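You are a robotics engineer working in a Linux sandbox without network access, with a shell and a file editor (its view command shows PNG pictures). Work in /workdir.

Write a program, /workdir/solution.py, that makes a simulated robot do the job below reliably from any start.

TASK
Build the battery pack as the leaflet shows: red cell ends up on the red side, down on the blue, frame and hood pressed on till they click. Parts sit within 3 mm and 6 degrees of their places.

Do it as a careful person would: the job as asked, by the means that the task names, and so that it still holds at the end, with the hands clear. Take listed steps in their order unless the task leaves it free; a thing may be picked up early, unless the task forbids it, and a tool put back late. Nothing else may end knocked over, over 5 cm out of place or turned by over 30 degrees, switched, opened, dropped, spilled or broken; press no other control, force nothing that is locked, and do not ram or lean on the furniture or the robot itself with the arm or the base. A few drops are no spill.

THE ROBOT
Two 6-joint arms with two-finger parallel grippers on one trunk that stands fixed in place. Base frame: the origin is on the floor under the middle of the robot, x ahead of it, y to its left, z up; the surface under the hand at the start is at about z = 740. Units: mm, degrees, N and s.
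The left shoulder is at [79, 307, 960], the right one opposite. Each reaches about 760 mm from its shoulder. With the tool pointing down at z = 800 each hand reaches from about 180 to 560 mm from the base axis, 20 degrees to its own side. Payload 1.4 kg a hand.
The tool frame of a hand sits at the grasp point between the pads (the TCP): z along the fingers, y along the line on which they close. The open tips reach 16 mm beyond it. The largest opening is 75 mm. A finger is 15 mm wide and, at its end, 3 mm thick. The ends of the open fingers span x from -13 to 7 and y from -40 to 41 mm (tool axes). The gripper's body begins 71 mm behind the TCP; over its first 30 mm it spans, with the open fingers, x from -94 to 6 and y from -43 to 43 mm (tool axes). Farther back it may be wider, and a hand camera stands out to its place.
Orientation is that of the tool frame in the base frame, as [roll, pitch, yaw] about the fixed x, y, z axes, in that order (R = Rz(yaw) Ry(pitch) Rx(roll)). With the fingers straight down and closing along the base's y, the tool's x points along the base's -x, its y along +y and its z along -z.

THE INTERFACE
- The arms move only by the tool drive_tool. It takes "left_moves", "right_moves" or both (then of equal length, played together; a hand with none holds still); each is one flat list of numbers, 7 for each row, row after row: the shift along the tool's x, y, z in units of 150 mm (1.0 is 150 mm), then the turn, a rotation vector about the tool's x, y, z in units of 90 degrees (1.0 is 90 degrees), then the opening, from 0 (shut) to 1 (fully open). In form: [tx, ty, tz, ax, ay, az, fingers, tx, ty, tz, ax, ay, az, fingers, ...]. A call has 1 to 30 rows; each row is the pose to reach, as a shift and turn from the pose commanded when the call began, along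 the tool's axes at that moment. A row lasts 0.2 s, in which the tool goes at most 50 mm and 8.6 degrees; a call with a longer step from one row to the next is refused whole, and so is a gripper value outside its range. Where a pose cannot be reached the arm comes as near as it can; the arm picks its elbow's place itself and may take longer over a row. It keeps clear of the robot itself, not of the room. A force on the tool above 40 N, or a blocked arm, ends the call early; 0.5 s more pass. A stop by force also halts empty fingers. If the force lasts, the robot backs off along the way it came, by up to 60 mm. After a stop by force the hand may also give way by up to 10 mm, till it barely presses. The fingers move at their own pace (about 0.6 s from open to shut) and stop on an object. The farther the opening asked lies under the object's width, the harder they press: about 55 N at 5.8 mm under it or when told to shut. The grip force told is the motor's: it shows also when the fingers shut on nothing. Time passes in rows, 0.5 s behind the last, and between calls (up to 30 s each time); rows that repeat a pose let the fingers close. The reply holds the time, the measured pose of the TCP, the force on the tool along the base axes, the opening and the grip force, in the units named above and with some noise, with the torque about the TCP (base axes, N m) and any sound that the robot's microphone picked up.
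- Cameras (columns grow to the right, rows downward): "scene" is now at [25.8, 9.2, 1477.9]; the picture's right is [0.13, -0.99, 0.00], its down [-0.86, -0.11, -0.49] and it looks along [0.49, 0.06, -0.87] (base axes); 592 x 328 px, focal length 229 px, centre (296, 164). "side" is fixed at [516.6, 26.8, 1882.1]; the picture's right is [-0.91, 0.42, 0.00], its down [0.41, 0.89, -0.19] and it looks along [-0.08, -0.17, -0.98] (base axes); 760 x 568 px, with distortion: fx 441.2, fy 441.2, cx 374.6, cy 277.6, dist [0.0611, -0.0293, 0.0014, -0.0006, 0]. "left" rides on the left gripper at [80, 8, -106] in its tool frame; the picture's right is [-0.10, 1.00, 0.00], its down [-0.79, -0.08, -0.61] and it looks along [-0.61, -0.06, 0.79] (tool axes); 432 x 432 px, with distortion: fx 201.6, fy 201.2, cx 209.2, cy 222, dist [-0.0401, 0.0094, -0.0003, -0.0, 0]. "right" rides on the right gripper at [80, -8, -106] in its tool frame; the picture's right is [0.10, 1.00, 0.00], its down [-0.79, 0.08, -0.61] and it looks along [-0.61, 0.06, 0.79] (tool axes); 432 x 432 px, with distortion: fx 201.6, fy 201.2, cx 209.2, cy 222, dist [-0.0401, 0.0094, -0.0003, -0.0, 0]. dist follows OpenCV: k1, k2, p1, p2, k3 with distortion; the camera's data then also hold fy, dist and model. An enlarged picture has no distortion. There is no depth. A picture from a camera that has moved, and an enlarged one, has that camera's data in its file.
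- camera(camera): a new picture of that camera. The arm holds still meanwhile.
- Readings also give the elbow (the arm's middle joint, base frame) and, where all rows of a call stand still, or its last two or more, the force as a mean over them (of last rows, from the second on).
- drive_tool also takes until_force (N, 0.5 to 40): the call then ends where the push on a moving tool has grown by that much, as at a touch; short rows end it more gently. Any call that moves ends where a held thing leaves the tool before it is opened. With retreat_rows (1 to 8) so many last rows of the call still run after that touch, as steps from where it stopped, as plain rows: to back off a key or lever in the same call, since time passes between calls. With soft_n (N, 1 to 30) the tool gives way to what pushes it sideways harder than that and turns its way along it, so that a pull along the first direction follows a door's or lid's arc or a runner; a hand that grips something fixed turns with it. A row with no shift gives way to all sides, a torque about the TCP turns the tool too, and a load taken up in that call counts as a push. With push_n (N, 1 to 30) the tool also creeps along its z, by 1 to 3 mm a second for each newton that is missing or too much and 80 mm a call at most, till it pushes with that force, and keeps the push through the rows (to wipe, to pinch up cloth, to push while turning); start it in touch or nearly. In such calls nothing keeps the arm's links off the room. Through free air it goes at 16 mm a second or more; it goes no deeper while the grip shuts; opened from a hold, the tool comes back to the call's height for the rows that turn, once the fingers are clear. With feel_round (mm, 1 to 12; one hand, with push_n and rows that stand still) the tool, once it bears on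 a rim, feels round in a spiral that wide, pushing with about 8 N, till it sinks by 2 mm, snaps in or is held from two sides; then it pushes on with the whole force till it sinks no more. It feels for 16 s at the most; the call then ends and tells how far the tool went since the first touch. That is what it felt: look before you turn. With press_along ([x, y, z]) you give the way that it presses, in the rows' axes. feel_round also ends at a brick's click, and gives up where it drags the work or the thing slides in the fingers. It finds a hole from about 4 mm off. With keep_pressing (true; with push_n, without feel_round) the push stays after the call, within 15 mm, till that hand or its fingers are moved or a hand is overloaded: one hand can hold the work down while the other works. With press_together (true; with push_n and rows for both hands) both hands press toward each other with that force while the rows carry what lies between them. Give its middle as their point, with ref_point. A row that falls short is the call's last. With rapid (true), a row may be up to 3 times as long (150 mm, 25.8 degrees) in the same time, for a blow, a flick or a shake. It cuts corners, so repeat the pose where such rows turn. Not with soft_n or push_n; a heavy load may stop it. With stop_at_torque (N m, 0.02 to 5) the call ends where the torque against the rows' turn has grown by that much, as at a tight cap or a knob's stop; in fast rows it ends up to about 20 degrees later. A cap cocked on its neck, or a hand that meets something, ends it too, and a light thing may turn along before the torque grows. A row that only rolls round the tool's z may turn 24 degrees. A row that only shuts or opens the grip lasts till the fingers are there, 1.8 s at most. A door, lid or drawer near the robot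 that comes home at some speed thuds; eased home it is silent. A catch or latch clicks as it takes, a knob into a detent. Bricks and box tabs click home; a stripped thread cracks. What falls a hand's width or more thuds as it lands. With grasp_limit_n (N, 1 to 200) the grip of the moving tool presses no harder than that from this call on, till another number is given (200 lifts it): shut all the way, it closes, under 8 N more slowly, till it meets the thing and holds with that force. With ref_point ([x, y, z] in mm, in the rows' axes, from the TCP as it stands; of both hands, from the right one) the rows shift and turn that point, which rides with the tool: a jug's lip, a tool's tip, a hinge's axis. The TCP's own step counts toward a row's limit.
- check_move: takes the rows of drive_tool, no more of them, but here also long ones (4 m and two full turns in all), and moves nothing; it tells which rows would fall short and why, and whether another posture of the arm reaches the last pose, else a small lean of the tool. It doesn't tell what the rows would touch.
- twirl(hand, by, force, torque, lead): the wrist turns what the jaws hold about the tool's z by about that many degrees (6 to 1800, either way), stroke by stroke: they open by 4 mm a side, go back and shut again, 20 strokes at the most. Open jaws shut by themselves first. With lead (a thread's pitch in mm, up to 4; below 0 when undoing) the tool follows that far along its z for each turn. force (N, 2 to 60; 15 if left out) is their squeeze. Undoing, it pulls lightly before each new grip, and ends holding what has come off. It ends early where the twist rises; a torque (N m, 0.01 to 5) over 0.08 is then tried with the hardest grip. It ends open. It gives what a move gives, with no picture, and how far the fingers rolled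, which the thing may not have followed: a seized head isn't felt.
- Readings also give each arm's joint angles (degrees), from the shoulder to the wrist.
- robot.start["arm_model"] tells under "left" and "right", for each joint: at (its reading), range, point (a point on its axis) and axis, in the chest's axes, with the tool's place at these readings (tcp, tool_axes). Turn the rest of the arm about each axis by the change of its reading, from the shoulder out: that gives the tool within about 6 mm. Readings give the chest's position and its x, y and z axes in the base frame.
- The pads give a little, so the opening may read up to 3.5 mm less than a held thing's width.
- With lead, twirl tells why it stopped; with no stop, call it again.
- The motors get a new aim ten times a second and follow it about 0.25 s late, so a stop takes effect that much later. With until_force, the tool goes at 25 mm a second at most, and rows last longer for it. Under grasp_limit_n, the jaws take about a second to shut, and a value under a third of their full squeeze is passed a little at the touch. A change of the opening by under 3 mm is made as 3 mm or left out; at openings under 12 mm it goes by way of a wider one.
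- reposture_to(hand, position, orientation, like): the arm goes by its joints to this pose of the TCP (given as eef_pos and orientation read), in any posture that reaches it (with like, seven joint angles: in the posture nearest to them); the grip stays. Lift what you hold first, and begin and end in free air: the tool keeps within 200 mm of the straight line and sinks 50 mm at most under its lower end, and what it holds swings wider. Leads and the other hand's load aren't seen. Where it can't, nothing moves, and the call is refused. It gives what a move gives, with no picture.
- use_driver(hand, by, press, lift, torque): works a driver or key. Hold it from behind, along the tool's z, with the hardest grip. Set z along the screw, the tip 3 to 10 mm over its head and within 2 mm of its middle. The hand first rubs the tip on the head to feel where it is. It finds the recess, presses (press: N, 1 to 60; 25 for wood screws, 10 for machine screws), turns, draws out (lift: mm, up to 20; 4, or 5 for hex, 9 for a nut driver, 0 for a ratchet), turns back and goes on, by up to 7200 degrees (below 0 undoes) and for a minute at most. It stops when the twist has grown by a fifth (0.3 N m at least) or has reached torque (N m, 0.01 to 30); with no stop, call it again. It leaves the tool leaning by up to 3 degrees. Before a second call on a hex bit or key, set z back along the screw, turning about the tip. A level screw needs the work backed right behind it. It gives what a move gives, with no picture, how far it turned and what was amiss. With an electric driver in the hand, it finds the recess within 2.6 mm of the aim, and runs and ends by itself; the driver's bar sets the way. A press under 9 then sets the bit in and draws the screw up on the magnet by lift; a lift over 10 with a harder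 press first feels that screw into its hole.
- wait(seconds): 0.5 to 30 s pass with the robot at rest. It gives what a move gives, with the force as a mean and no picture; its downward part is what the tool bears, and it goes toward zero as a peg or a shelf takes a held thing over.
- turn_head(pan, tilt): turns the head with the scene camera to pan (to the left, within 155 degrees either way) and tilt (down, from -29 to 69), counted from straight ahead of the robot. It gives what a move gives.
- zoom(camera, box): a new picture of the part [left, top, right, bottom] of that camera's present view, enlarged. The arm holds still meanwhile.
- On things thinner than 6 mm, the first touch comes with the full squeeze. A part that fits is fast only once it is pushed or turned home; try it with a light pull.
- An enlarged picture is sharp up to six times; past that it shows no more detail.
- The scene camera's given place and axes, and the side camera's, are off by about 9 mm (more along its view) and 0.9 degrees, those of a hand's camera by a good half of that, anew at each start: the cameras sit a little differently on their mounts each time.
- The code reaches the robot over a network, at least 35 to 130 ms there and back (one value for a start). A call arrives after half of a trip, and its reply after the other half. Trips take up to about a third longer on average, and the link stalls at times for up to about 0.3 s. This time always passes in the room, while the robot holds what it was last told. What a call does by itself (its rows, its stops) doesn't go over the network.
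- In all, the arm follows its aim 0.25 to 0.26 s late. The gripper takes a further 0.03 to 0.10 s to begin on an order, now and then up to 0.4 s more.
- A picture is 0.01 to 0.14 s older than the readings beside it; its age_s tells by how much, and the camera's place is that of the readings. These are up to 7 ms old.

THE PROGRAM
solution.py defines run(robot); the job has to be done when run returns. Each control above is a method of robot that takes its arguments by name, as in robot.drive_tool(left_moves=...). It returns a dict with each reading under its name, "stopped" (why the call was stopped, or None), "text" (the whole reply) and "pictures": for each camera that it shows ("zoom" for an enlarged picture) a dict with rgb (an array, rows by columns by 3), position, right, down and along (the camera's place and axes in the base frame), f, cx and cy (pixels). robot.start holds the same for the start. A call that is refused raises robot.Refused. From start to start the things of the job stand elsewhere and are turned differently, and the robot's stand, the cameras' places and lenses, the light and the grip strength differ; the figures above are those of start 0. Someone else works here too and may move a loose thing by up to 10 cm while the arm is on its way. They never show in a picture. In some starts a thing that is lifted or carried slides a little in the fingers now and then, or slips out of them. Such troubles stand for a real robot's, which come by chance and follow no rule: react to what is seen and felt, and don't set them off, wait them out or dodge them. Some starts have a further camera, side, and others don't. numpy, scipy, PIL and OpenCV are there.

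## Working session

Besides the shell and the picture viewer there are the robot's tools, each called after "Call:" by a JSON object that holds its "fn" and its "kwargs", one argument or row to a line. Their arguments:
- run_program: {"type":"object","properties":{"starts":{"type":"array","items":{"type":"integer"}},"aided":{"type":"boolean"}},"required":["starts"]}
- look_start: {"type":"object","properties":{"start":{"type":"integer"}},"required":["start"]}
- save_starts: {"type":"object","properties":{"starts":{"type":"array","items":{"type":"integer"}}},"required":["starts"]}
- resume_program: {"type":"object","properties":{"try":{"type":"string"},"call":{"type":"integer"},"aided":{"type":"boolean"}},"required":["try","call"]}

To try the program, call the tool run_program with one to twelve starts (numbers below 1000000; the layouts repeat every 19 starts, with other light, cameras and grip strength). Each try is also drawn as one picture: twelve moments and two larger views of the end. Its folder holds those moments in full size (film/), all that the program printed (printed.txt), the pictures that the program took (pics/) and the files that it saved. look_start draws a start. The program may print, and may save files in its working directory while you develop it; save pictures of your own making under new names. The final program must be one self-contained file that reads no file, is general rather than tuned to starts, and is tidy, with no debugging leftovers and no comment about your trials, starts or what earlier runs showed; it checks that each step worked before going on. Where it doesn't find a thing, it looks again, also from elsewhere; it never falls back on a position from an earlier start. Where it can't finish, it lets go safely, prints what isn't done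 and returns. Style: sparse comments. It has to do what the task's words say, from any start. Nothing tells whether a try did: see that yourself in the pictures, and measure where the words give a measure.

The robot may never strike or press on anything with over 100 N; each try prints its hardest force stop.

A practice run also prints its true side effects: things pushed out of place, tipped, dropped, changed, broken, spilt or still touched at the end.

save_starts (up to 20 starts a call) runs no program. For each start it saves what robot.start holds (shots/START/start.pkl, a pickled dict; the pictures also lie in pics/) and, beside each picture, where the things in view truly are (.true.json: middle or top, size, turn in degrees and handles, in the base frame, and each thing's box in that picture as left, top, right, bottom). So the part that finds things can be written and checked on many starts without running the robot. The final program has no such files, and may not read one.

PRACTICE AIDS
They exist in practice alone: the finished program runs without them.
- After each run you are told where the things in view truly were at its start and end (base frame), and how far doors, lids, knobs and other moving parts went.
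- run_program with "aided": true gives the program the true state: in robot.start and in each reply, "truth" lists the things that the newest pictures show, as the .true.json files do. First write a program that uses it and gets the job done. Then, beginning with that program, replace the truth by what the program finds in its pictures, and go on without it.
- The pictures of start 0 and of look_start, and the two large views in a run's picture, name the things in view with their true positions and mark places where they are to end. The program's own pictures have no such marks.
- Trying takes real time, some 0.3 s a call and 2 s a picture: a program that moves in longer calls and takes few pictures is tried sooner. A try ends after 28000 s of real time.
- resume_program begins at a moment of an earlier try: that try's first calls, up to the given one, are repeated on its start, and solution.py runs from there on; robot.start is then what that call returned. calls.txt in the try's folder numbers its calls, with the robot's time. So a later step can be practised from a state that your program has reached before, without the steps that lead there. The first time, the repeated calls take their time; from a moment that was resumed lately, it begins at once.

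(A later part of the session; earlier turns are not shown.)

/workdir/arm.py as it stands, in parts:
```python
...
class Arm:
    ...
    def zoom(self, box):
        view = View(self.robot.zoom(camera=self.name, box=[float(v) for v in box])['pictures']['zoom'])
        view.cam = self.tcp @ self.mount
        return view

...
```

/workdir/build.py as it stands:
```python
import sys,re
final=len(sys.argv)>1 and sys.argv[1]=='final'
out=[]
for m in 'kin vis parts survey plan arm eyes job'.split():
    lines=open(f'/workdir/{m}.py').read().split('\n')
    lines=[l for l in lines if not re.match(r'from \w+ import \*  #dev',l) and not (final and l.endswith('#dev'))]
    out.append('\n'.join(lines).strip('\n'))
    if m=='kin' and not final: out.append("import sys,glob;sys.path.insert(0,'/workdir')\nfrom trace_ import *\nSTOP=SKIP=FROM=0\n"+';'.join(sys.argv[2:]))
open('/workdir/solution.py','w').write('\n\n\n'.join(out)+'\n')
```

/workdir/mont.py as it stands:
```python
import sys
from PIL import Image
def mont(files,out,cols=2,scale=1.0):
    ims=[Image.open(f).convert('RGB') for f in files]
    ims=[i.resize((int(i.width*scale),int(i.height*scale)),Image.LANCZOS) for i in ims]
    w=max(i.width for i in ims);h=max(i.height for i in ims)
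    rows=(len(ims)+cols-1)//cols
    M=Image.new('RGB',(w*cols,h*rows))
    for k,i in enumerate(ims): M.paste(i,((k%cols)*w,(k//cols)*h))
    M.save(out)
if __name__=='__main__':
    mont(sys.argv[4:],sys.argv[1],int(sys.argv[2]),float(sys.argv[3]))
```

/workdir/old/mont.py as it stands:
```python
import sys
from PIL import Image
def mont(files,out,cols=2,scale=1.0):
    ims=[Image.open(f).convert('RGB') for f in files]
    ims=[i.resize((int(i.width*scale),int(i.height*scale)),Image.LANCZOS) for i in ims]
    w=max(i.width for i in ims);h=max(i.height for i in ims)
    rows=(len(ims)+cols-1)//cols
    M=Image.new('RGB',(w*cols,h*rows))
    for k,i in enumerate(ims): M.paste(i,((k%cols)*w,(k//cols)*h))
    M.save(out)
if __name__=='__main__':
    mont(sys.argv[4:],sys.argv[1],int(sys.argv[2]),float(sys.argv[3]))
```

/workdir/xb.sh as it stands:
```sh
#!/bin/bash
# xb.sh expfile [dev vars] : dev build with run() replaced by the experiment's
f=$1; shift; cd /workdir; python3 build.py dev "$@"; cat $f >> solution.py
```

View /workdir/runs/027_start6/film.png

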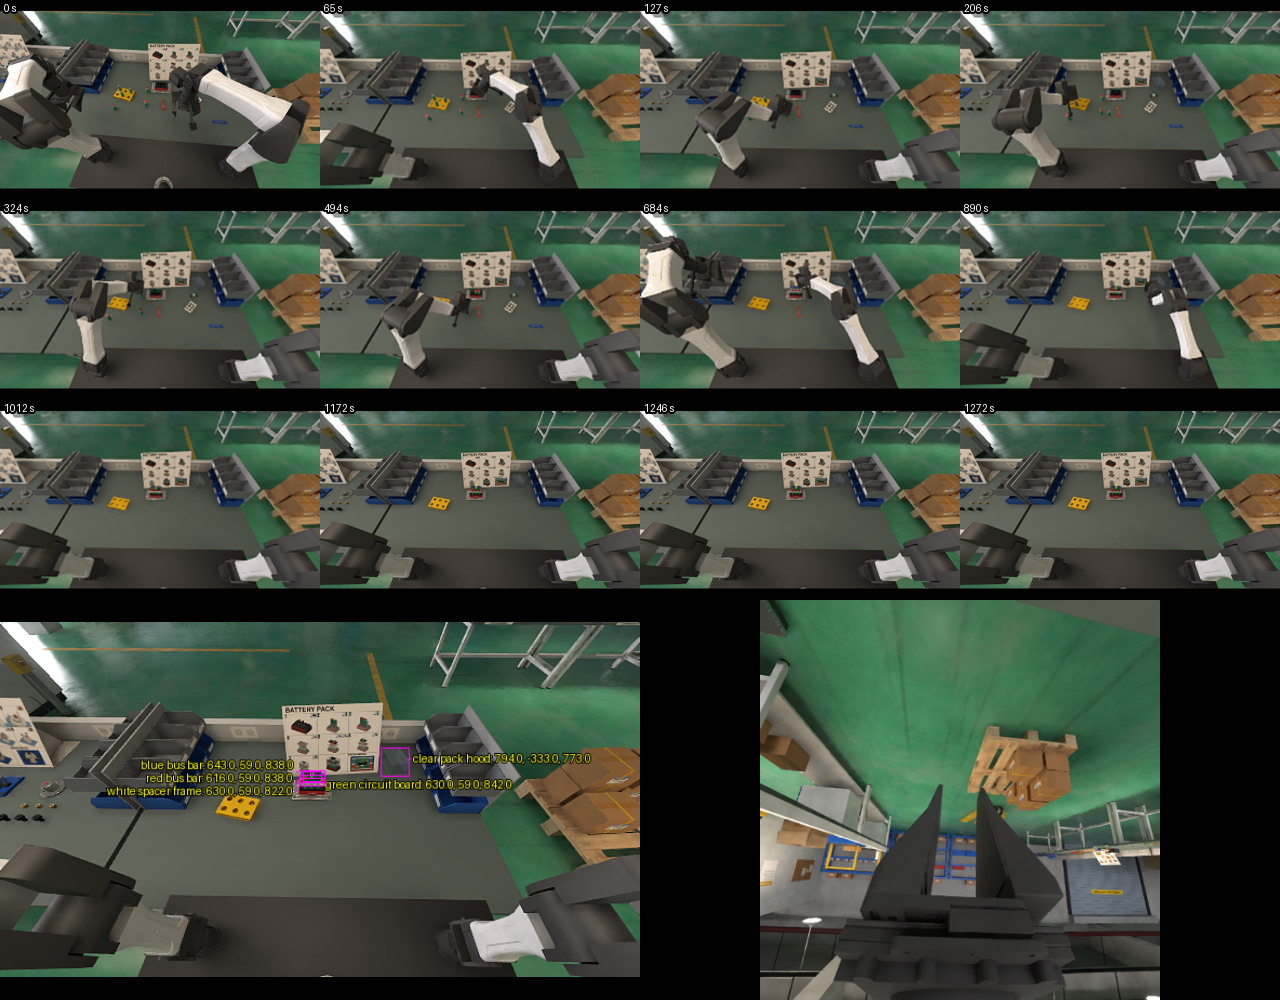

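```bash
cd /workdir && python3 mont.py /tmp/a.jpg 3 .7 runs/027_start6/s/{328,330,333}_hood.jpg; ./lg 027_start4 "TAKE hood" | cut -c1-220| head -90
```

```text
TAKE hood right tow q [11.27 75.89 70.36 -37.79 -8.49 -92.89] cost 26.21 [869.6]
 see 281 r hood q 0.54 moved [1.3 2.4 -2.57 1.41 0.9 -0.41]
 see 282 r hood q 0.66 moved [1.68 -9.98 3.89 0.11 -0.66 -0.4 ]
 see 283 r hood q 0.63 moved [-0.47 0.13 -0.01 0.62 0.43 -0.07]
 servo [3.29 1.39 3.84] 1.27
 see 284 r hood q 0.63 moved [-0.14 -0.28 0.09 -0.29 0.21 0.03]
 servo [2.4 -2.08 2.91] 1.75
 see 285 r hood q 0.61 moved [-0.57 0.38 -0.58 0.41 0.17 -0.12]
 servo [1.86 -0.2 1.91] 1.20
 see 286 r hood q 0.59 moved [0.2 -0.03 0.84 -0.02 0.06 0. ]
 servo [0.61 1.17 -0.11] 0.29
 see 287 r hood q 0.61 moved [-1.09 0.52 0.82 -0.12 -0.09 -0.01]
 servo [-0.6 -0.02 0.07] 0.15
 gripped 13.00 10.60
 TEXT 922.00 right hand out of reach, approached as far as the arm can: row 9 (row 9: the arm would meet the robot's body; short by 6.0 mm and 0.0 degrees)
TROUBLE the right arm fell short [922.0]
 down [-17.75 -5.28 1.67 0.12 0.13 -2.61] 13.00
survey [('hood', [745, -221], 90), ('holder', [547, 313], 0)]
TAKE hood right tow q [6.75 68.33 88.19 -46.28 -24.18 -98.66] cost 26.94 [960.0]
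 see 288 r hood q 0.63 moved [2.93 -1.17 0.35 0.85 0.66 -0.25]
 see 289 r hood q 0.70 moved [1.65 -11.25 -4.15 0.91 -0.17 -0.36]
 see 290 r hood q 0.67 moved [-0.44 -0.28 0.28 -0.03 -0.02 0.08]
 servo [0.28 -1.22 -0.05] 0.33
 see 291 r hood q 0.62 moved [0.66 0.7 -1.83 0.34 -0.12 0.02]
 servo [0.53 -0.12 0.95] 0.16
 see 292 r hood q 0.65 moved [-1.57 -0.77 2.6 -0.36 -0.01 0.03]
 servo [-1.03 1.72 0.6 ] 0.72
 see 293 r hood q 0.65 moved [-0.05 0.55 -0.42 -0.07 -0.08 0.15]
 servo [-0.35 -0.54 1.24] 0.22
 gripped 13.00 10.60
 TEXT 1012.70 right hand out of reach, approached as far as the arm can: row 10 (row 10: the arm would meet the robot's body; short by 4.0 mm and 0.0 degrees)
TROUBLE the right arm fell short [1012.7]
 down [-20.58 -6.02 -1.32 -0.13 1.21 -2.64] 13.00
survey [('holder', [547, 313], 0), ('hood', [702, -229], 90)]
TAKE hood right tow q [5.6 62.58 104.26 -56.44 -25.17 -99.14] cost 28.09 [1051.3]
 see 294 r hood q 0.58 moved [1.31 -0.49 -0.92 1.36 0.41 0.3 ]
 see 295 r hood q 0.70 moved [2.85 -6.53 -4.22 0.85 0.16 -0.68]
 see 296 r hood q 0.63 moved [0.04 -1.24 1.14 -0.07 0.14 0.06]
 servo [0.39 0.93 1.25] 0.46
 see 297 r hood q 0.61 moved [-0.08 -0.39 -0.05 0.09 0.05 -0.12]
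 servo [0.37 -0.38 0.88] 0.22
 see 298 r hood q 0.56 moved [-0.94 0.15 0.55 -0.05 -0.2 0.06]
 servo [-0.59 0.72 -0.51] 0.33
 gripped 13.30 10.60
 down [-17.22 -2.31 0.41 1.31 0.65 -2.6 ] 13.20
TAKE hood right final q [12.29 50.97 76.96 52.99 1.78 -62.69] cost 4.30 [1113.9]
 see 299 r hood q 0.32 moved [-0.43 -14.54 15.13 -6.86 1.2 0.06]
TROUBLE the hood is not where it was [1123.5]
survey [('holder', [547, 313], 0), ('hood', [441, -275], 89)]
TAKE hood right final q [16.53 41.91 93.52 45.41 1.78 -66.4 ] cost 4.15 [1134.5]
 see 300 r hood q 0.55 moved [0.27 -3.73 2.79 1.3 0.93 0. ]
 see 301 r hood q 0.60 moved [-1.04 1.94 0.46 -0.42 0.84 -0.21]
 see 302 r hood q 0.57 moved [-0.99 -0.4 -0.19 0. 1.26 -0.27]
 servo [0.14 -0.68 -1.44] 0.59
 see 303 r hood q 0.55 moved [1.51 -0.39 0.59 0.02 -0.91 0.37]
 servo [0.29 -0.3 -0.46] 0.47
 see 304 r hood q 0.61 moved [0.17 -0.05 -1.56 0.26 -0.82 0.13]
 servo [2.03 -2.3 -0.15] 0.67
 see 305 r hood q 0.62 moved [0.43 0.26 -0.02 0.05 -0.56 0.14]
 servo [-0.42 -1.28 -0.24] 0.97
 gripped 43.40 44.00
 see 306 r hood q 0.53 moved [0.24 -0.71 0.34 0.06 -0.41 -0.05]
INSERT hood q [42.16 57.02 75.65 -37.77 42.46 2.67] [1170.3]
WATCH [-134.26 285.09 259.18 1. ] [-1.44 34.12 66.97 53.87 39.57 53.45]
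 see 307 l base q 0.73 moved [-0.55 1.39 -4.75 1.44 -0.34 -0.41]
 see 308 r hood q 0.61 moved [-0.8 -0.14 -0.5 0.19 0.54 0.29]
 see 309 l base q 0.72 moved [0.37 -0.68 -0.44 0.19 -0.07 0.07]
 see 310 l hood q 0.66 moved [-2.28 -4.33 -6.06 -1.35 -0.57 -0.52]
 see 311 r hood q 0.65 moved [-0.35 -0.14 -0.13 -0.1 0.65 0.79]
 see 312 l base q 0.74 moved [0.27 0.04 -0.24 0.19 -0.04 0.09]
 see 313 l hood q 0.72 moved [-0.47 -0.03 -0.14 -0.47 -0.41 -0.47]
 servo [1.01 0.98 0.64] 0.58
 see 314 r hood q 0.68 moved [-0.06 0.07 -0.2 0.1 0.29 0.1 ]
 see 315 l base q 0.75 moved [0.2 0.12 -0.16 0.11 0.03 0.14]
 see 316 l hood q 0.74 moved [0.26 -0.57 0.59 -0.23 -0.7 -0.15]
 servo [-0.01 1.08 -0.13] 0.36
 see 317 r hood q 0.66 moved [-0.1 0.03 -0.11 0.09 0.29 -0.07]
 see 318 l base q 0.76 moved [0.01 0.31 -0.06 0.07 0.11 0.05]
 see 319 l hood q 0.73 moved [0.52 -0.66 0.25 -0.28 -0.5 -0.11]
 servo [-0.21 0.28 -0.94] 0.20
 sunk -3.39
 see 320 r hood q 0.65 moved [-0.11 0.03 -0.03 0.06 0.25 0.09]
 see 321 l base q 0.72 moved [0.26 0.9 0.27 0.31 -0.3 0.16]
 see 322 l hood q 0.74 moved [-0.23 -0.47 0.26 0.07 -0.09 0.01]
 inserted [-0.81 -0.25 0.47 -0.05 0.2 0.13] [-0.5 0.1 -0.5]
 see 323 l base q 0.73 moved [0.29 0.94 0.17 0.38 -0.25 0.23]
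 seated 324 hood 0.72 [0.01 0.75 1.41 -0.02 -0.09 -0.73]
PRESS hood left [-26.19 52.62 63.12 17.37 -11.74 -10.79] [1212.2]
 see 325 l base q 0.81 moved [0.41 -1.91 -1.45 -0.9 -0.39 0.02]
 see 326 l base q 0.81 moved [0.45 0.04 -0.13 -0.45 -0.15 -0.15]
```

View /tmp/a.jpg

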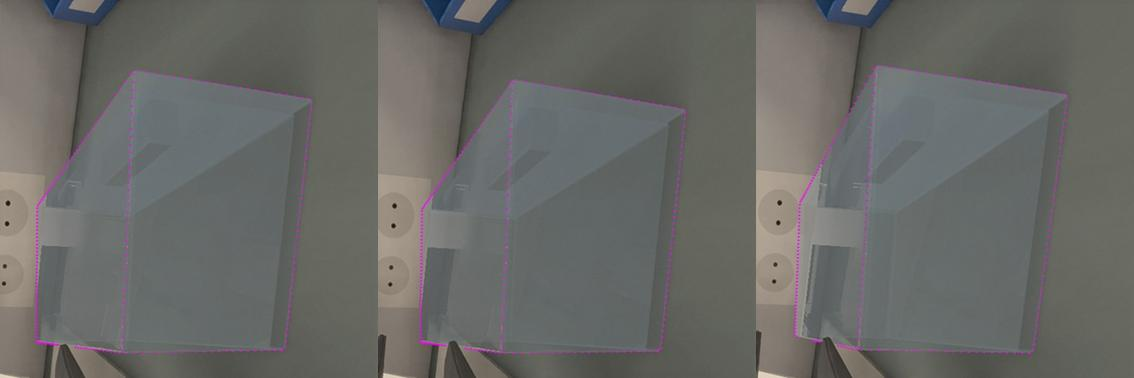

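```bash
cd /workdir && ./lg 027_start14 "TAKE hood" | cut -c1-220| head -40; echo; V="offset\|LAG" ./lg 027_start4 "TAKE blue" | head -22; echo;  V="offset\|LAG" ./lg 027_start10 "TAKE blue" | head -22
```

```text
TAKE hood right tow q [15.57 70.53 86.33 -47.63 18.8 96.58] cost 27.35 [730.8]
 see 231 r hood q 0.63 moved [6.84 4.34 0.52 -0.43 -0.36 0.61]
 see 232 r hood q 0.64 moved [-2.47 -3.96 3.67 -0.17 0.15 0.36]
 see 233 r hood q 0.74 moved [-0.34 2.01 2.22 0.46 -0.18 0.18]
 servo [-0.51 -0.86 -0.14] 0.53
 see 234 r hood q 0.68 moved [-0. -1.03 -0.59 0.07 -0.15 -0.07]
 servo [-0.46 -0.19 0.17] 0.39
 see 235 r hood q 0.70 moved [0.93 0.94 0.76 -0.65 0.22 -0.62]
 servo [1.86 -1.96 -0.52] 0.65
 see 236 r hood q 0.74 moved [-0.08 0.14 0.13 0.2 0.08 -0.58]
 servo [-0.58 0.44 -0.81] 0.50
 gripped 13.30 10.60
 down [-33.28 9.68 -3.73 -0.04 2.17 4.69] 13.30
TAKE hood left final q [-16.44 34.23 113.36 47.44 -8.03 27.49] cost 3.03 [795.3]
 TEXT 814.40 left hand out of reach, approached as far as the arm can: row 17 (row 17: the arm would meet the robot's body; short by 23.0 mm and 4.0 degrees)
TROUBLE the left arm fell short [814.4]
survey [('holder', [408, 449], 0), ('hood', [294, 295], 89)]
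TAKE hood left final q [-17.37 36.17 109.85 49.17 -7.73 25.77] cost 3.09 [819.8]
 TEXT 831.00 left hand out of reach, approached as far as the arm can: row 18 (row 18: the arm would meet the robot's body; short by 22.0 mm and 4.0 degrees)
TROUBLE the left arm fell short [831.0]
survey [('holder', [408, 449], 0), ('hood', [293, 295], 90)]
TAKE hood left final q [-17.39 36.19 109.83 49.2 -7.75 25.78] cost 3.09 [839.8]
 TEXT 851.60 left hand out of reach, approached as far as the arm can: row 18 (row 18: the arm would meet the robot's body; short by 22.0 mm and 4.0 degrees)
TROUBLE the left arm fell short [851.6]
survey [('holder', [408, 449], 0), ('hood', [294, 295], 90)]
TAKE hood left final q [-17.35 36.18 109.83 49.19 -7.72 25.75] cost 3.09 [860.4]
 TEXT 872.10 left hand out of reach, approached as far as the arm can: row 18 (row 18: the arm would meet the robot's body; short by 21.0 mm and 4.0 degrees)
TROUBLE the left arm fell short [872.1]
survey [('holder', [408, 449], 0), ('hood', [293, 295], 90)]
TAKE hood left final q [-17.36 36.18 109.83 49.21 -7.72 25.75] cost 3.09 [880.9]
 TEXT 892.50 left hand out of reach, approached as far as the arm can: row 18 (row 18: the arm would meet the robot's body; short by 22.0 mm and 4.0 degrees)
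TROUBLE the left arm fell short [892.5]
survey [('holder', [408, 449], 0), ('hood', [293, 295], 89)]
TAKE hood left final q [-17.34 36.17 109.83 49.21 -7.69 25.74] cost 3.09 [901.2]
 TEXT 913.10 left hand out of reach, approached as far as the arm can: row 18 (row 18: the arm would meet the robot's body; short by 21.0 mm and 4.0 degrees)
TROUBLE the left arm fell short [913.1]
survey [('holder', [408, 449], 0), ('hood', [293, 295], 90)]
TAKE hood left final q [-17.33 36.18 109.82 49.21 -7.69 25.71] cost 3.09 [921.9]
 TEXT 933.90 left hand out of reach, approached as far as the arm can: row 18 (row 18: the arm would meet the robot's body; short by 22.0 mm and 4.0 degrees)
TROUBLE the left arm fell short [933.9]

TAKE blue right final q [14.67 23.48 145.81 12.23 52.27 91.96] cost 8.68 [438.7]
 mv l dq [110.67 -66.48 21.68 50.91 10.95 10.67] err [-6.16 3.91 -11.72 6.9 -5.96 -2.5 ] lag [6.38 -4.65 12.03 -6.68 6.33 2.89]
 mv r dq [-1.64 -24.19 75.98 -14.02 86.13 129.58] err [-1. -0.51 0.53 -1.97 -0.1 -2.35] lag [0.81 0.05 -0.26 1.73 0.35 2.49]
 see 154 r blue q 0.74 moved [14.45 4.93 3.47 0.29 0.63 -0.2 ]
 mv r dq [4.18 7.85 -3.58 2.59 -0.04 7.85] err [-0.88 -0.57 0.62 -1.32 0. -1.71] lag [1.16 1.1 -0.88 1.69 -0.29 1.86]
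 see 155 r blue q 0.74 moved [1.52 1.51 0.68 0.28 0.38 0.24]
 servo [-0.24 5.44 0.26] 0.25
 mv r dq [1.22 -0.18 0.28 0. -0.13 0.65] err [-0.49 -0.14 0.09 -0.92 0.09 -1.09] lag [1.03 -0.17 0.01 0.99 -0.38 1.23]
 see 156 r blue q 0.74 moved [0.47 -0.36 0.13 0.02 0.09 -0.08]
 servo [-1.36 1.75 0.32] 1.25
 mv r dq [0. 0. 0. 0. -0.77 -0.73] err [-0.08 -0.04 -0.01 -0.73 0.49 -1.21] lag [0.77 -0.13 -0.17 0.79 -0.84 1.16]
 see 157 r blue q 0.73 moved [-0.21 0.11 0.15 0.06 0. -0.14]
 servo [-2.48 0.72 0.91] 2.28
 mv r dq [0. -0.75 0.75 0. -0.56 1.42] err [-0.07 -0.04 0.18 -1.34 0.32 -1.52] lag [0.75 -0.23 -0.1 1.41 -0.81 1.99]
 see 158 r blue q 0.74 moved [-0.21 -0.07 0.09 -0.04 -0.07 -0.11]
 servo [-2.91 0.01 0.82] 2.67
 mv r dq [0.64 1.98 -2.63 5.55 0.54 4.83] err [-0.42 -0.3 0.35 -1.26 0.17 -1.25] lag [1.11 1. -0.8 1.63 0.12 1.72]
 see 159 r blue q 0.74 moved [-0.2 0.55 0.03 0.07 0.12 0.12]
 servo [-2.45 1.65 -0.27] 0.38
 mv r dq [0.49 5.24 0.51 -4.55 -0.15 1.17] err [-0.09 0.08 0.37 -1.43 0.13 -1.13] lag [0.91 0.71 -0.35 1.19 -0.73 1.6 ]
 see 160 r blue q 0.77 moved [1.07 0.16 -0.57 -0.01 0.37 0.17]
 servo [-0.98 1.26 0.62] 0.53

TAKE blue right final q [-25.69 64.41 60.34 69.46 -50.52 -107.96] cost 11.23 [502.2]
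 mv l dq [101.97 -52.72 20.69 37.9 -27.13 -27.77] err [-0.01 -0.14 0.37 -0.4 0.44 0.41] lag [0.07 -0.21 -0.04 0.71 -0.68 -0.64]
 mv r dq [-51.11 0.28 6.27 56.99 -61.78 -116.65] err [-0.08 2.11 -5.78 6.78 3.61 0.39] lag [-0.15 -1.29 6.15 -7.37 -4.11 -0.79]
 see 164 r blue q 0.76 moved [0.15 -0.28 -0.3 -0.62 0.7 0.44]
 mv r dq [-0.12 1.13 5.08 -8.25 -3.78 -1.23] err [-0.11 0.11 0.16 -0.34 0.06 -0.15] lag [-0.13 0.71 0.21 -0.25 -0.56 -0.24]
 see 165 r blue q 0.77 moved [0.65 1.1 -0.2 0.03 0.12 0.12]
 servo [0.91 0.16 1.59] 0.23
 mv r dq [0.04 2.6 -0.22 -2.07 -0.07 -0.16] err [-0.03 -0.83 0.01 0.05 0.11 0.02] lag [-0.13 1.62 -0.62 -0.54 -0.63 -0.37]
 see 166 r blue q 0.72 moved [-0.2 0.3 -0.3 0.06 -0.05 0.32]
 servo [-1.76 1.91 -6.42] 0.83
 TEXT 529.40 the right forearm leant on something, up to 8 N
 mv r dq [0. 0.95 -0.05 0. -0.33 -0.4 ] err [-0.02 -0.56 -0.69 1.08 -0.06 -0.11] lag [-0.11 1.6 0.07 -1.11 -0.54 -0.24]
 see 167 r blue q 0.69 moved [-0.32 -0.27 -0.81 -0.19 0.05 0.37]
 servo [-1.49 1.04 -8.39] 0.83
 TEXT 531.50 the right forearm leant on something, up to 9 N
 mv r dq [0. 1.29 -0.38 0. -0.06 -0.54] err [-0.03 -0.98 -0.49 1.38 0.01 0.08] lag [-0.08 2.18 0.08 -1.41 -0.58 -0.4 ]
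 see 168 r blue q 0.70 moved [-0.03 0.2 -0.01 0.01 0.15 0.12]
 servo [-0.09 0.42 -10.16] 0.60
TROUBLE something is in the way of the right hand [531.5]
 TEXT 533.20 the right forearm leant on something, up to 9 N
 TEXT 536.40 the right forearm leant on something, up to 9 N
 mv r dq [0. -2.62 -1.87 4.5 0. 0. ] err [0.04 0.08 0.67 -0.31 -0.14 -0.13] lag [-0.13 -0.88 -0.93 0.74 -0.45 -0.21]
```

```bash
cd /workdir && V="offset\|LAG" ./lg 027_start9 "TAKE hood" | head -30; echo; ./lg 027_start6 "TAKE minus" | head -30;  grep -B3 "meet the" runs/027_start4/log.txt | grep LAG | cut -c1-80; head -c 600 runs/027_start4/calls.txt
```

```text
TAKE hood right stage q [27.55 70.68 52.98 9.54 25.98 22.46] cost 17.39 [638.8]
 mv l dq [102.05 -52.44 5.27 54.48 11.4 12.53] err [-0.19 -0.58 0.43 -0.03 0.11 0.23] lag [0.34 -0.29 -0.28 0.6 0.25 0.11]
 mv r dq [-6.11 5.99 -11.2 32.02 26.97 27.86] err [-0.05 0.09 0.32 -0.34 -0.07 -0.32] lag [-0.17 0.65 -0.66 0.67 0.26 0.49]
 see 262 r hood q 0.56 moved [3.12 6.41 -6.54 0.6 -0.16 0.37]
 mv r dq [5.47 17.26 11.71 -60.45 26.04 21.55] err [-0.08 -0.26 -0.18 0.51 -0.22 -0.09] lag [0.28 0.97 0.39 -0.54 0.43 0.35]
 see 263 r hood q 0.25 moved [18.03 -10.4 -13.95 -5.6 -3.81 0.48]
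 mv r dq [0.08 2.43 1.28 -3.78 0.22 0.09] err [-0.01 -1.38 -0.29 -1.45 0.58 -0.15] lag [0.23 2.17 0.55 1.27 -0.3 0.44]
 see 264 r hood q 0.03 moved [-3.18 0.68 1.17 -0.08 -0.65 0.69]
 see 265 r hood q 0.09 moved [6.42 -6.2 -3.69 -1.08 -0.03 0.12]
 servo [-9.63 -2.81 -21.64] 3.11
 mv r dq [0. 0.77 1.81 0. -0.65 -0.05] err [0.02 -0.56 -1.37 -1.52 0.78 -0.04] lag [0.21 1.35 1.72 1.64 -1.15 0.48]
 see 266 r hood q 0.36 moved [3.74 -1.35 4.43 -0.89 -1.72 -0.07]
 see 267 r hood q 0.39 moved [3.59 3.39 4.79 -0.93 -1.75 0.01]
 servo [-11.85 -3.73 -20.6 ] 3.95
 mv r dq [0. 0. 2.8 0. -0.75 -0.17] err [0.14 0.14 -2. -2.25 1.29 -0.6 ] lag [0.07 0.82 2.35 2.37 -1.9 0.36]
 see 268 r hood q 0.32 moved [-2.74 0. 0.13 -0.06 -0.06 -0.16]
 see 269 r hood q 0.40 moved [-2.7 -0.17 12.89 -1.66 -0.07 -0.16]
 servo [-14.47 -4.46 -20.13] 5.08
TROUBLE something is in the way of the right hand [665.0]
 mv r dq [0. -3.05 -2.17 5.22 0. 0. ] err [-0.11 0.94 -0.34 0.22 -0.35 -0.11] lag [0.17 -1.34 -0.09 0.21 -0.25 0.47]
 mv r dq [-112.33 -74.73 28.18 62.74 -27.09 -21.56] err [0.06 0.52 -0.71 0.65 -0.33 0.16] lag [-0.26 -0.92 1.07 -0.83 -0.28 -0.23]
survey [('holder', [477, 403], 0), ('hood', [638, -68], 89)]
TAKE hood right stage q [30.1 53.15 83.96 2.91 24.8 26.62] cost 16.12 [680.9]
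 mv r dq [108.68 67.88 -34.02 -14.61 0.52 1.18] err [0.01 0.73 -0.47 0.58 -0.29 0.4 ] lag [0.22 -1.29 1.03 -0.96 0.39 -0.01]
 see 270 r hood q 0.61 moved [0.83 0.2 -0.28 -0.08 0.17 0.16]
 mv r dq [6.8 -12.5 39.64 -52.85 25.06 25.17] err [0.07 0.22 0.4 -0.41 -0.05 -0.09] lag [0.16 0.74 0.3 -0.14 0.24 0.36]
 see 271 r hood q 0.52 moved [6. 1.1 0.3 -0.36 -3.75 0.66]
 mv r dq [-0.07 2.36 0.72 -3.29 0.05 0.09] err [-0.19 0.17 0.13 0.24 -0.14 0.04] lag [-0.03 0.72 0.46 -0.66 0.3 0.26]
 see 272 r hood q 0.43 moved [0.75 -1.58 5.36 -0.38 -1.85 0.21]
 see 273 r hood q 0.54 moved [1.02 4.45 0.54 0.39 -0.65 -0.04]

TAKE minus left final q [7.83 36.93 107.62 -12.02 -9.04 -8.18] cost 4.08 [67.2]
 see 9 l minus q 0.73 moved [-4.76 14.12 -1.09 -0.03 2.32 -0. ]
 see 10 l minus q 0.78 moved [-1.65 2.25 0.87 0.03 0.56 0. ]
 servo [-0.83 2.2 -0.43] 0.40
 see 11 l minus q 0.79 moved [-0.59 -0.25 -0.1 -0.02 0.53 0. ]
 servo [-0.04 -1.12 -0.33] 0.69
 see 12 l minus q 0.83 moved [-1.78 -1. 0.47 -0.81 2.51 0. ]
 servo [-0.34 -1.36 0.13] 0.97
 see 13 l minus q 0.84 moved [-0.77 -0.5 -0.31 -0.49 1.39 0. ]
 servo [1.35 -0.04 2.62] 1.05
 see 14 l minus q 0.84 moved [-1.71 -0.12 -0.24 -0.73 2.21 0. ]
 servo [1.68 1. 2.38] 0.40
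 see 15 l minus q 0.83 moved [-1.85 -0.22 0.08 -0.66 2.44 -0. ]
 servo [-0.35 -0.4 0.15] 0.80
 gripped 19.80 21
 see 16 l minus q 0.79 moved [1.54 -0.15 -0.1 -0.27 -1.33 -0. ]
INSERT minus q [-22.73 54.13 60.78 18.27 -2.13 -1.46] [104.8]
 see 17 l base q 0.29 moved [-6.1 2.56 20.22 -1.42 -1.26 -0.7 ]
 see 18 l minus q 0.77 moved [-2.02 0.09 1.16 0.02 1.39 -0. ]
 see 19 l base q 0.39 moved [-9.7 -10.29 4.36 -1.68 -2.41 -0.1 ]
 see 20 l minus q 0.79 moved [-1.02 0.07 0.35 0.08 1.34 -0. ]
 see 21 l base q 0.33 moved [-0.02 -1.22 0.71 -0.98 -1.66 0.46]
 see 22 l minus q 0.77 moved [-0.13 -0.12 -0.43 0.08 1.58 -0. ]
 see 23 l base q 0.35 moved [-1.9 -2.49 1.18 -2.13 2.05 1.95]
 GATE 69.71
 see 24 l minus q 0.76 moved [0.4 0.08 -0.2 0.17 0.77 -0. ]
TROUBLE the base is not seen [113.7]
 see 25 l minus q 0.77 moved [-0.41 -0.03 -0.16 -0.26 1.22 -0. ]
 push 1 moved [-0.5 -1.49 0.09] clicks 0
 down [0.19 -0.47 -1.61 0.04 -0.48 0.01] 19.80
    LAG -1 12.15 70.42 71.38 -37.88 -7.47 -92.05 0.00 -1.00 1.00 1.00 0.00 0.00 
    LAG -1 55.39 42.54 138.12 -62.74 49.81 -65.86 1.00 -1.00 1.00 -1.00 1.00 1.0
    LAG -1 7.81 62.31 89.54 -45.88 -23.71 -98.32 -0.00 -1.00 1.00 1.00 0.00 0.00
    LAG -1 55.67 43.15 137.21 -61.58 50.09 -65.47 1.00 1.00 -1.00 -1.00 1.00 1.0
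1 1.3 s reposture_to
2 3.6 s reposture_to
3 4.8 s turn_head
4 4.9 s camera
5 5.1 s zoom
6 5.2 s zoom
7 5.3 s zoom
8 5.4 s zoom
9 5.5 s zoom
10 5.7 s zoom
11 5.8 s zoom
12 5.9 s zoom
13 17.4 s drive_tool
14 19.3 s drive_tool
15 20.7 s drive_tool
16 20.8 s zoom
17 25.1 s drive_tool
18 25.2 s zoom
19 29.1 s drive_tool
20 29.2 s zoom
21 33.6 s drive_tool
22 35.5 s drive_tool
23 35.6 s zoom
24 42.4 s drive_tool
25 45.6 s drive_tool
26 49.7 s drive_tool
27 51.5 s drive_tool
28 52.9 s drive_tool
29 53.0 s zoom
30 57.5 s drive_tool
31 57.6 s zoom
32 61.3 s drive_tool
33 61.4 s zoom
34 65.8 s drive_too
```

```bash
cd /workdir && grep -h TEXT runs/027*/log.txt runs/025*/log.txt runs/026*/log.txt | sed 's/[0-9.]\+/N/g' | sort | uniq -c | sort -rn | cut -c1-200; grep -n "leant\|rammed\|struck\|touch" runs/02[5-7]*/log.txt | cut -c1-150 | head -30; ls runs/027_start10/film
```

```text
     21   TEXT N heard: snap
     15   TEXT N the right forearm leant on something, up to N N
     13   TEXT N left hand out of reach, approached as far as the arm can: row N (row N: the arm would meet the robot's body; short by N mm and N degrees)
     11   TEXT N right hand out of reach, approached as far as the arm can: row N (row N: the arm would meet the other arm; short by N mm and N degrees)
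     10   TEXT N stopped in row N (right hand): the arm was blocked (hand on something outside); the commanded pose is now the measured one
      5   TEXT N stopped in row N (right hand): the force on the tool passed its limit at N N (the readings are from after the stop); the commanded pose is now the measured one
      4   TEXT N stopped in row N (left hand): the arm was blocked (hand on something outside); the commanded pose is now the measured one
      3   TEXT N right hand out of reach, approached as far as the arm can: row N (row N: the arm can't take that pose from this posture; short by N mm and N degrees)
      2   TEXT N right hand out of reach, approached as far as the arm can: row N (row N: the arm would meet the robot's body; short by N mm and N degrees)
      2   TEXT N right hand out of reach, approached as far as the arm can: row N (row N: joint N at its end (N is at the shoulder); short by N mm and N degrees)
      1   TEXT N stopped in row N (left hand): the held thing left the tool; the commanded pose is now the measured one
      1   TEXT N stopped in row N (left hand): the arm was blocked; the commanded pose is now the measured one
      1   TEXT N right hand out of reach, approached as far as the arm can: row N (row N: the arm is stretched; short by N mm and N degrees)
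runs/027_start10/log.txt:672:  TEXT 529.40 the right forearm leant on something, up to 8 N
runs/027_start10/log.txt:678:  TEXT 531.50 the right forearm leant on something, up to 9 N
runs/027_start10/log.txt:685:  TEXT 533.20 the right forearm leant on something, up to 9 N
runs/027_start10/log.txt:686:  TEXT 536.40 the right forearm leant on something, up to 9 N
runs/027_start10/log.txt:707:  TEXT 572.90 the right forearm leant on something, up to 4 N
runs/027_start10/log.txt:713:  TEXT 574.70 the right forearm leant on something, up to 5 N
runs/027_start10/log.txt:719:  TEXT 576.60 the right forearm leant on something, up to 8 N
runs/027_start10/log.txt:725:  TEXT 578.60 the right forearm leant on something, up to 11 N
runs/027_start10/log.txt:732:  TEXT 580.30 the right forearm leant on something, up to 10 N
runs/027_start10/log.txt:733:  TEXT 583.40 the right forearm leant on something, up to 10 N
runs/027_start10/log.txt:754:  TEXT 621.60 the right forearm leant on something, up to 4 N
runs/027_start10/log.txt:760:  TEXT 623.50 the right forearm leant on something, up to 8 N
runs/027_start10/log.txt:766:  TEXT 625.40 the right forearm leant on something, up to 8 N
runs/027_start10/log.txt:773:  TEXT 627.10 the right forearm leant on something, up to 8 N
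runs/027_start10/log.txt:774:  TEXT 630.40 the right forearm leant on something, up to 8 N
00_0s.png
01_52s.png
02_98s.png
03_145s.png
04_210s.png
05_292s.png
06_452s.png
07_595s.png
08_750s.png
09_885s.png
10_1006s.png
11_1117s.png
```

```bash
cd /workdir && V="offset\|LAG" ./lg 027_start4 "TAKE blue" | sed -n 22,40p; python3 - <<'E'
import glob,numpy as np
np.set_printoptions(precision=1,suppress=True,linewidth=200)
for d in sorted(glob.glob('runs/027*')):
    R=np.array([l.split()[1:] for l in open(d+'/log.txt') if l.startswith('    LAG')],float)
    for s in (1,-1):
        r=R[(R[:,0]==s)&(R[:,25]==1)];w=r[:,7:13];lag=r[:,13:19]
        print(d[9:],s,len(r),'half-play',np.array([(np.median(lag[w[:,j]>0,j])-np.median(lag[w[:,j]<0,j]))/2 for j in range(6)]),'mid',np.array([(np.median(lag[w[:,j]>0,j])+np.median(lag[w[:,j]<0,j]))/2 for j in range(6)]),'max',np.abs(lag).max(0))
    for r in R[(np.abs(R[:,13:19]).max(1)>3)&(R[:,25]==1)]: print('    ',r[0],r[1:7].round(),'lag',r[13:19],'dq',r[19:25].round())
E
```

```text
 servo [-0.98 1.26 0.62] 0.53
 mv r dq [0. -0.59 0.31 0. -0.56 -0.15] err [-0.03 -0.1 0.13 -1.04 0.05 -1.25] lag [0.87 -0.15 -0.21 1.11 -0.73 1.19]
 see 161 r blue q 0.77 moved [-0.16 -0.26 0.13 0.02 0.12 0.01]
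 servo [-2.15 -0.86 0.22] 1.47
 mv r dq [0. 0. 0.36 0. 0.05 0.55] err [-0.16 -0.1 -0.04 -1.1 0.12 -0.61] lag [1. -0.05 -0.08 1.16 0.12 1.87]
 see 162 r blue q 0.78 moved [-0.37 -0.72 0.3 -0.11 0.03 -0.2 ]
 servo [-3.86 -1.12 0.55] 1.92
 mv r dq [0. 0.72 -1.46 3.73 -0.09 2.14] err [-0.06 -0.28 0.35 -1.63 -0.09 -0.51] lag [0.9 1.05 -0.9 2.01 -0.61 2.01]
 see 163 r blue q 0.79 moved [-1.12 0.47 -0.4 0.08 0.24 0.02]
 servo [-4.97 -1.76 -0.34] 1.48
 mv r dq [0. 0. 0.62 0. 0.08 -0.51] err [0.1 0.27 -0.15 -0.79 0.31 -0.96] lag [0.74 0.58 0.04 0.86 -0.11 0.91]
 see 164 r blue q 0.78 moved [0.9 0.09 0.08 -0.07 0.09 0.04]
 servo [-2.28 0.31 1.08] 1.30
 gripped 7.60 9
 mv r dq [-0. -10.08 -2.01 12.09 0. -0. ] err [-0.06 -0.09 0.11 -1.38 -0.02 -0.17] lag [0.85 -0.13 -0.76 1.75 -0.34 1.67]
 see 165 r blue q 0.78 moved [0.74 -1.45 0.04 -0.16 0.36 0.29]
INSERT blue q [25.95 66.57 41.1 24.15 -19.1 -16.81] [486.1]
 mv r dq [7.94 52.53 -100.99 -2.59 -70.87 -112.03] err [0.51 0.34 0.15 -0.2 -0.04 0.81] lag [0.33 0.51 -0.22 -0.05 0.14 0.69]
 mv l dq [-88.74 49.51 -6.98 -39.1 43.46 46.21] err [0.03 -0.24 -0.39 -0.7 0. 0.25] lag [-0.2 0.97 -0.06 0.03 0.36 0.14]
start10 1 35 half-play [0.  0.7 0.4 0.3 0.3 0.2] mid [ 0.   0.3 -0.2  0.2  0.  -0.2] max [0.4 1.6 2.  1.  0.9 0.8]
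start10 -1 137 half-play [0.2 0.8 0.3 0.3 0.3 0.3] mid [-0.  -0.1  0.  -0.1 -0.  -0. ] max [0.5 2.2 6.2 7.4 4.1 0.8]
     -1.0 [ -25.   64.   51.   81.  -45. -104.] lag [-0.1 -1.3  6.2 -7.4 -4.1 -0.8] dq [ -51.    0.    6.   57.  -62. -117.]
     -1.0 [ -25.   68.   54.   76.  -49. -107.] lag [ 0.2  1.6  0.1 -3.3 -0.3 -0.1] dq [ 0.  1. -2.  0. -0. -1.]
start11 1 38 half-play [0.1 0.7 0.4 0.4 0.2 0.2] mid [-0.   0.2 -0.1  0.  -0.  -0. ] max [0.3 1.4 1.2 1.1 1.1 0.7]
start11 -1 61 half-play [0.1 0.7 0.4 0.4 0.3 0.2] mid [ 0.  -0.  -0.1 -0.1 -0.   0. ] max [0.4 1.8 2.9 7.5 2.2 0.5]
     -1.0 [21. 56. 59. 28.  8.  8.] lag [-0.1 -1.8  1.4 -4.2  0.3  0.1] dq [ 0. -1.  2. -4.  0. -0.]
     -1.0 [ -1.  29. 105.  54.  -6. -69.] lag [ 0.1 -0.5  2.9 -7.5 -2.2  0.1] dq [-21. -28.  50.  15. -15. -76.]
start14 1 101 half-play [0.2 0.7 0.3 0.4 0.3 0.2] mid [ 0.   0.  -0.1 -0.  -0.  -0. ] max [0.5 1.3 1.3 1.  0.7 0.6]
start14 -1 29 half-play [0.1 0.6 0.4 0.3 0.2 0.2] mid [ 0.   0.2 -0.1  0.1 -0.  -0. ] max [0.3 1.1 1.2 1.  0.5 0.6]
start4 1 94 half-play [0.2 0.8 0.4 0.4 0.3 0.2] mid [ 0.  -0.1  0.  -0.1  0.   0. ] max [ 6.4  4.7 12.   6.7  6.3  2.9]
start4 -1 83 half-play [0.2 0.6 0.2 0.4 0.3 0. ] mid [ 0.1  0.1 -0.2 -0.1  0.   0.3] max [1.2 1.4 1.5 2.  0.9 2.5]
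     1.0 [78. -6. 68. 84. -9. -2.] lag [ 6.4 -4.7 12.  -6.7  6.3  2.9] dq [111. -66.  22.  51.  11.  11.]
start6 1 112 half-play [0.2 0.7 0.4 0.3 0.2 0.3] mid [ 0.  -0.  -0.  -0.1  0.   0. ] max [4.1 2.9 7.3 3.6 4.2 1.6]
start6 -1 98 half-play [0.2 0.7 0.2 0.8 0.2 0.2] mid [ 0.3 -0.1  0.2  0.5  0.1  0.2] max [0.9 1.6 2.4 3.9 1.  1.2]
     1.0 [82. -6. 71. 79. -3. -2.] lag [ 4.1 -2.9  7.3 -3.6  4.2  1.6] dq [111. -66.  23.  46.  10.  12.]
     -1.0 [  8.  75.  74. -48.  18. -86.] lag [0.5 0.7 0.5 3.2 0.1 1.1] dq [ 0.  0. -1.  4.  0.  1.]
     -1.0 [  8.  75.  72. -47.  17. -86.] lag [ 0.2  1.1  0.   3.  -0.2  0.6] dq [ 0.  1. -1.  3. -0.  0.]
     -1.0 [  9.  77.  68. -44.  19. -86.] lag [0.4 0.9 0.1 3.9 0.3 1.1] dq [ 0.  0. -1.  4.  0.  1.]
start9 1 109 half-play [0.2 0.7 0.4 0.4 0.3 0.2] mid [ 0.  -0.  -0.2  0.1 -0.   0. ] max [0.4 1.2 1.2 1.1 1.  0.6]
start9 -1 32 half-play [0.2 0.6 0.3 0.2 0.3 0.2] mid [ 0.   0.1 -0.   0.1 -0.   0. ] max [0.5 2.2 2.4 2.4 1.9 0.6]
```

```bash
cd /workdir && awk '$2>425 && $2<456' runs/027_start4/calls.txt | tr '\n' ';'; echo; V="offset\|see" ./lg 027_start4 "PRESS frame" | head -24; grep -n "82.[0-9]* -[56].[0-9]* 7[01]" runs/027_start6/log.txt | cut -c1-60; awk '$2>520 && $2<535' runs/027_start10/calls.txt | tr '\n' ';'
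```

```text
247 426.6 s drive_tool;248 429.4 s drive_tool;249 433.9 s drive_tool;250 438.7 s drive_tool;251 438.8 s zoom;252 439.1 s zoom;253 445.9 s drive_tool;254 450.0 s drive_tool;255 450.8 s reposture_to;256 455.5 s drive_tool;
PRESS frame left [-25.99 56.32 62.58 16.22 -11.34 -11.17] [397.8]
 mv r dq [-105.69 -56.18 22.22 37.49 31.05 32.91] err [-0.2 0.06 -0.39 0.12 -0.17 0.19] lag [-0.05 -0.51 0.54 0.29 0.37 0.01]
 LAG -1 -85.40 -10.07 79.54 74.20 -2.55 0.48 -1.00 -1.00 1.00 1.00 1.00 1.00 -0.05 -0.51 0.54 0.29 0.37 0.01 -105.69 -56.18 22.22 37.49 31.05 32.91 1 0
 mv l dq [-5.45 9.33 -16.6 9.06 -9.1 -7.79] err [0.07 -0.03 0.09 0.08 0.31 0.31] lag [-0.22 0.72 -0.51 0.17 -0.49 -0.5 ]
 LAG 1 -26.09 54.76 59.34 23.28 -13.67 -10.20 -1.00 1.00 -1.00 1.00 -1.00 -1.00 -0.22 0.72 -0.51 0.17 -0.49 -0.50 -5.45 9.33 -16.60 9.06 -9.10 -7.79 1 0
 mv l dq [-0.17 1.23 2.21 -3.69 -0.31 -0.28] err [-0. -0.12 0.38 -0.47 0.13 -0.05] lag [-0.17 0.82 0.04 -0.35 -0.4 -0.24]
 LAG 1 -26.25 55.87 61.93 19.13 -13.85 -10.53 -1.00 1.00 1.00 -1.00 -1.00 -1.00 -0.17 0.82 0.04 -0.35 -0.40 -0.24 -0.17 1.23 2.21 -3.69 -0.31 -0.28 1 0
 servo [-0.05 0.38 0.07] 0.20
 mv l dq [-0.01 0.52 0.31 -0.69 -0.11 0.04] err [-0.01 -0.01 -0.05 -0.29 0.05 -0.02] lag [-0.15 0.74 0.36 -0.39 -0.36 -0.26]
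 LAG 1 -26.28 56.38 62.19 18.16 -13.90 -10.51 -0.00 1.00 1.00 -1.00 -1.00 -0.00 -0.15 0.74 0.36 -0.39 -0.36 -0.26 -0.01 0.52 0.31 -0.69 -0.11 0.04 0 0
 push 2 moved [0.17 -0.68 0.84] clicks 0
 push 18 moved [0.93 -2.38 -0.7 ] clicks 0
 TEXT 426.60 heard: snap
 TEXT 426.60 stopped in row 10 (left hand): the arm was blocked (hand on something outside); the commanded pose is now the measured one
 mv l dq [0.12 -1.66 -3.73 7.09 -0.17 0.41] err [0.22 1.94 -1.77 3.63 0.25 0.36] lag [0. -2.68 1.32 -3.41 -0.56 0.04]
 LAG 1 -26.02 56.66 57.80 26.42 -13.68 -10.11 1.00 -1.00 -1.00 1.00 -1.00 1.00 0.00 -2.68 1.32 -3.41 -0.56 0.04 0.12 -1.66 -3.73 7.09 -0.17 0.41 0 0
 mv r dq [101.75 46.28 -11.12 -36.28 -33.67 -37.33] err [-0.23 0.23 -0.44 0.41 -0.1 -0.65] lag [0.43 0.36 0.05 -0.53 -0.22 0.4 ]
 LAG -1 16.12 36.45 67.98 38.33 -36.32 -37.50 1.00 1.00 -1.00 -1.00 -1.00 -1.00 0.43 0.36 0.05 -0.53 -0.22 0.40 101.75 46.28 -11.12 -36.28 -33.67 -37.33 1 0
WATCH [-120.25 -267.26 237.99 1. ] [16.12 36.45 67.98 38.33 -36.32 -37.5 ]
 seated 153 frame 0.73 [0.44 0.86 -0.15 0.19 -0.07 0.4 ]
TAKE blue right final q [14.67 23.48 145.81 12.23 52.27 91.96] cost 8.68 [438.7]
 mv l dq [110.67 -66.48 21.68 50.91 10.95 10.67] err [-6.16 3.91 -11.72 6.9 -5.96 -2.5 ] lag [6.38 -4.65 12.03 -6.68 6.33 2.89]
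 LAG 1 78.49 -5.92 67.75 84.24 -8.69 -1.93 1.00 -1.00 1.00 1.00 1.00 1.00 6.38 -4.65 12.03 -6.68 6.33 2.89 110.67 -66.48 21.68 50.91 10.95 10.67 1 0
 mv r dq [-1.64 -24.19 75.98 -14.02 86.13 129.58] err [-1. -0.51 0.53 -1.97 -0.1 -2.35] lag [0.81 0.05 -0.26 1.73 0.35 2.49]
287 520.4 s drive_tool;288 521.3 s reposture_to;289 521.4 s zoom;290 524.4 s drive_tool;291 524.5 s zoom;292 527.5 s drive_tool;293 527.6 s zoom;294 529.4 s drive_tool;295 529.7 s zoom;296 531.5 s drive_tool;297 531.6 s zoom;298 533.2 s drive_tool;
```

```bash
cd /workdir
cat > x4.py <<'E'


def run(robot):
    print(robot.start['text'][:900])
    robot.turn_head(pan=-45,tilt=50)
    for c in ('scene','side','left'):
        try: robot.camera(camera=c)
        except Exception as e: print(e)
    robot.zoom(camera='scene',box=[200,60,400,260])
    try: robot.zoom(camera='side',box=[60,100,360,400])
    except Exception as e: print(e)
    robot.turn_head(pan=0,tilt=69);robot.camera(camera='scene')
E
./xb.sh x4.py
```

```text
(no output)
```

Call:
{"fn": "resume_program", "kwargs": {
  "try": "027_start10",
  "call": 296
}}

```text
start 10: the program ran to its end; ended at 536 s after 8 calls; force stops 0; side effects: none; picture: runs/028_start10/film.png
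truly, at the start (base frame, mm): green pack cell middle [582.0, 251.0, 775.0], turned -121.0 degrees; green pack cell middle [750.0, 132.0, 775.0], turned -93.0 degrees; green pack cell middle [451.0, 7.0, 775.0], turned 155.0 degrees; green pack cell middle [506.0, 183.0, 779.0], turned -64.0 degrees; green pack cell middle [439.0, 206.0, 779.0], turned -64.0 degrees; green pack cell middle [462.0, 273.0, 779.0], turned -64.0 degrees; red bus bar middle [556.0, -474.0, 754.0], turned -166.0 degrees; blue bus bar middle [500.0, -395.0, 754.0], turned -14.0 degrees; green circuit board middle [559.0, -295.0, 749.0], turned -23.0 degrees; white spacer frame middle [511.0, -170.0, 749.0], turned -5.0 degrees; clear pack hood middle [710.0, -235.0, 773.0], turned -21.0 degrees; yellow cell holder middle [462.0, 217.0, 751.0], turned -64.0 degrees; thing middle [621.0, 565.0, 778.0], turned -90.0 degrees
truly, at the end (base frame, mm): green pack cell middle [666.0, -67.0, 789.0], turned -109.0 degrees; green pack cell middle [666.0, -15.0, 789.0], turned -113.0 degrees; green pack cell middle [666.0, -40.0, 789.0], turned 136.0 degrees; green pack cell middle [692.0, -67.0, 789.0], turned -95.0 degrees; green pack cell middle [692.0, -41.0, 789.0], turned -102.0 degrees; green pack cell middle [692.0, -15.0, 789.0], turned -83.0 degrees; red bus bar middle [556.0, -474.0, 754.0], turned -166.0 degrees; blue bus bar middle [500.0, -395.0, 754.0], turned -14.0 degrees; green circuit board middle [559.0, -295.0, 749.0], turned -23.0 degrees; white spacer frame middle [679.0, -41.0, 822.0], turned 89.0 degrees; clear pack hood middle [710.0, -235.0, 773.0], turned -21.0 degrees; thing middle [619.0, -645.0, 779.0], turned -90.0 degrees; thing middle [727.0, -645.0, 779.0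], turned -90.0 degrees; thing middle [833.0, -645.0, 778.0], turned -90.0 degrees; pack base middle [679.0, -41.0, 781.0], turned -90.0 degrees
time_s: 531.5
left_eef_pos: [84.2, 579.4, 1131.0]
left_orientation: [178.4, 33.0, -98.3]
left_ft_force: [-0.5, 0.8, 0.6]
left_ft_torque: [-0.01, -0.02, 0.02]
left_width: 75.1
left_finger_force: 0.0
left_joint angles: [-84.6, -10.0, 0.0, 81.0, 76.0, 89.9, -2.5]
left_elbow: [58.1, 273.9, 1220.1]
right_eef_pos: [517.3, -408.0, 772.0]
right_orientation: [176.7, 51.2, -107.2]
right_ft_force: [-1.7, 1.3, 1.9]
right_ft_torque: [-0.02, 0.09, 0.01]
right_width: 28.5
right_finger_force: 0.1
right_joint angles: [-25.5, 67.2, 0.0, 55.1, 72.7, 40.4, -106.8]
right_elbow: [298.2, -412.9, 1062.0]
right joints allow a turn about the tool's z of: [40.0, -10.0]
the right forearm leant on something, up to 9 N
chest position: [-0.2, 0.2, 959.8]
chest axes: [[1.0, 0.0, 0.0003], [0.0, 1.0, -0.0002], [-0.0003, 0.0002, 1.0]]
head pan, tilt: [0.0, 54.9]
stops so far: 1
```

```bash
cd /workdir && ls runs/028_start10/pics | grep png; python3 mont.py /tmp/a.jpg 2 1.0 $(ls runs/028_start10/pics/*.png | grep -v "left\|right" | tail -5)
```

```text
339_scene.png
340_side.png
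341_left.png
342_zoom.png
343_zoom.png
345_scene.png
```

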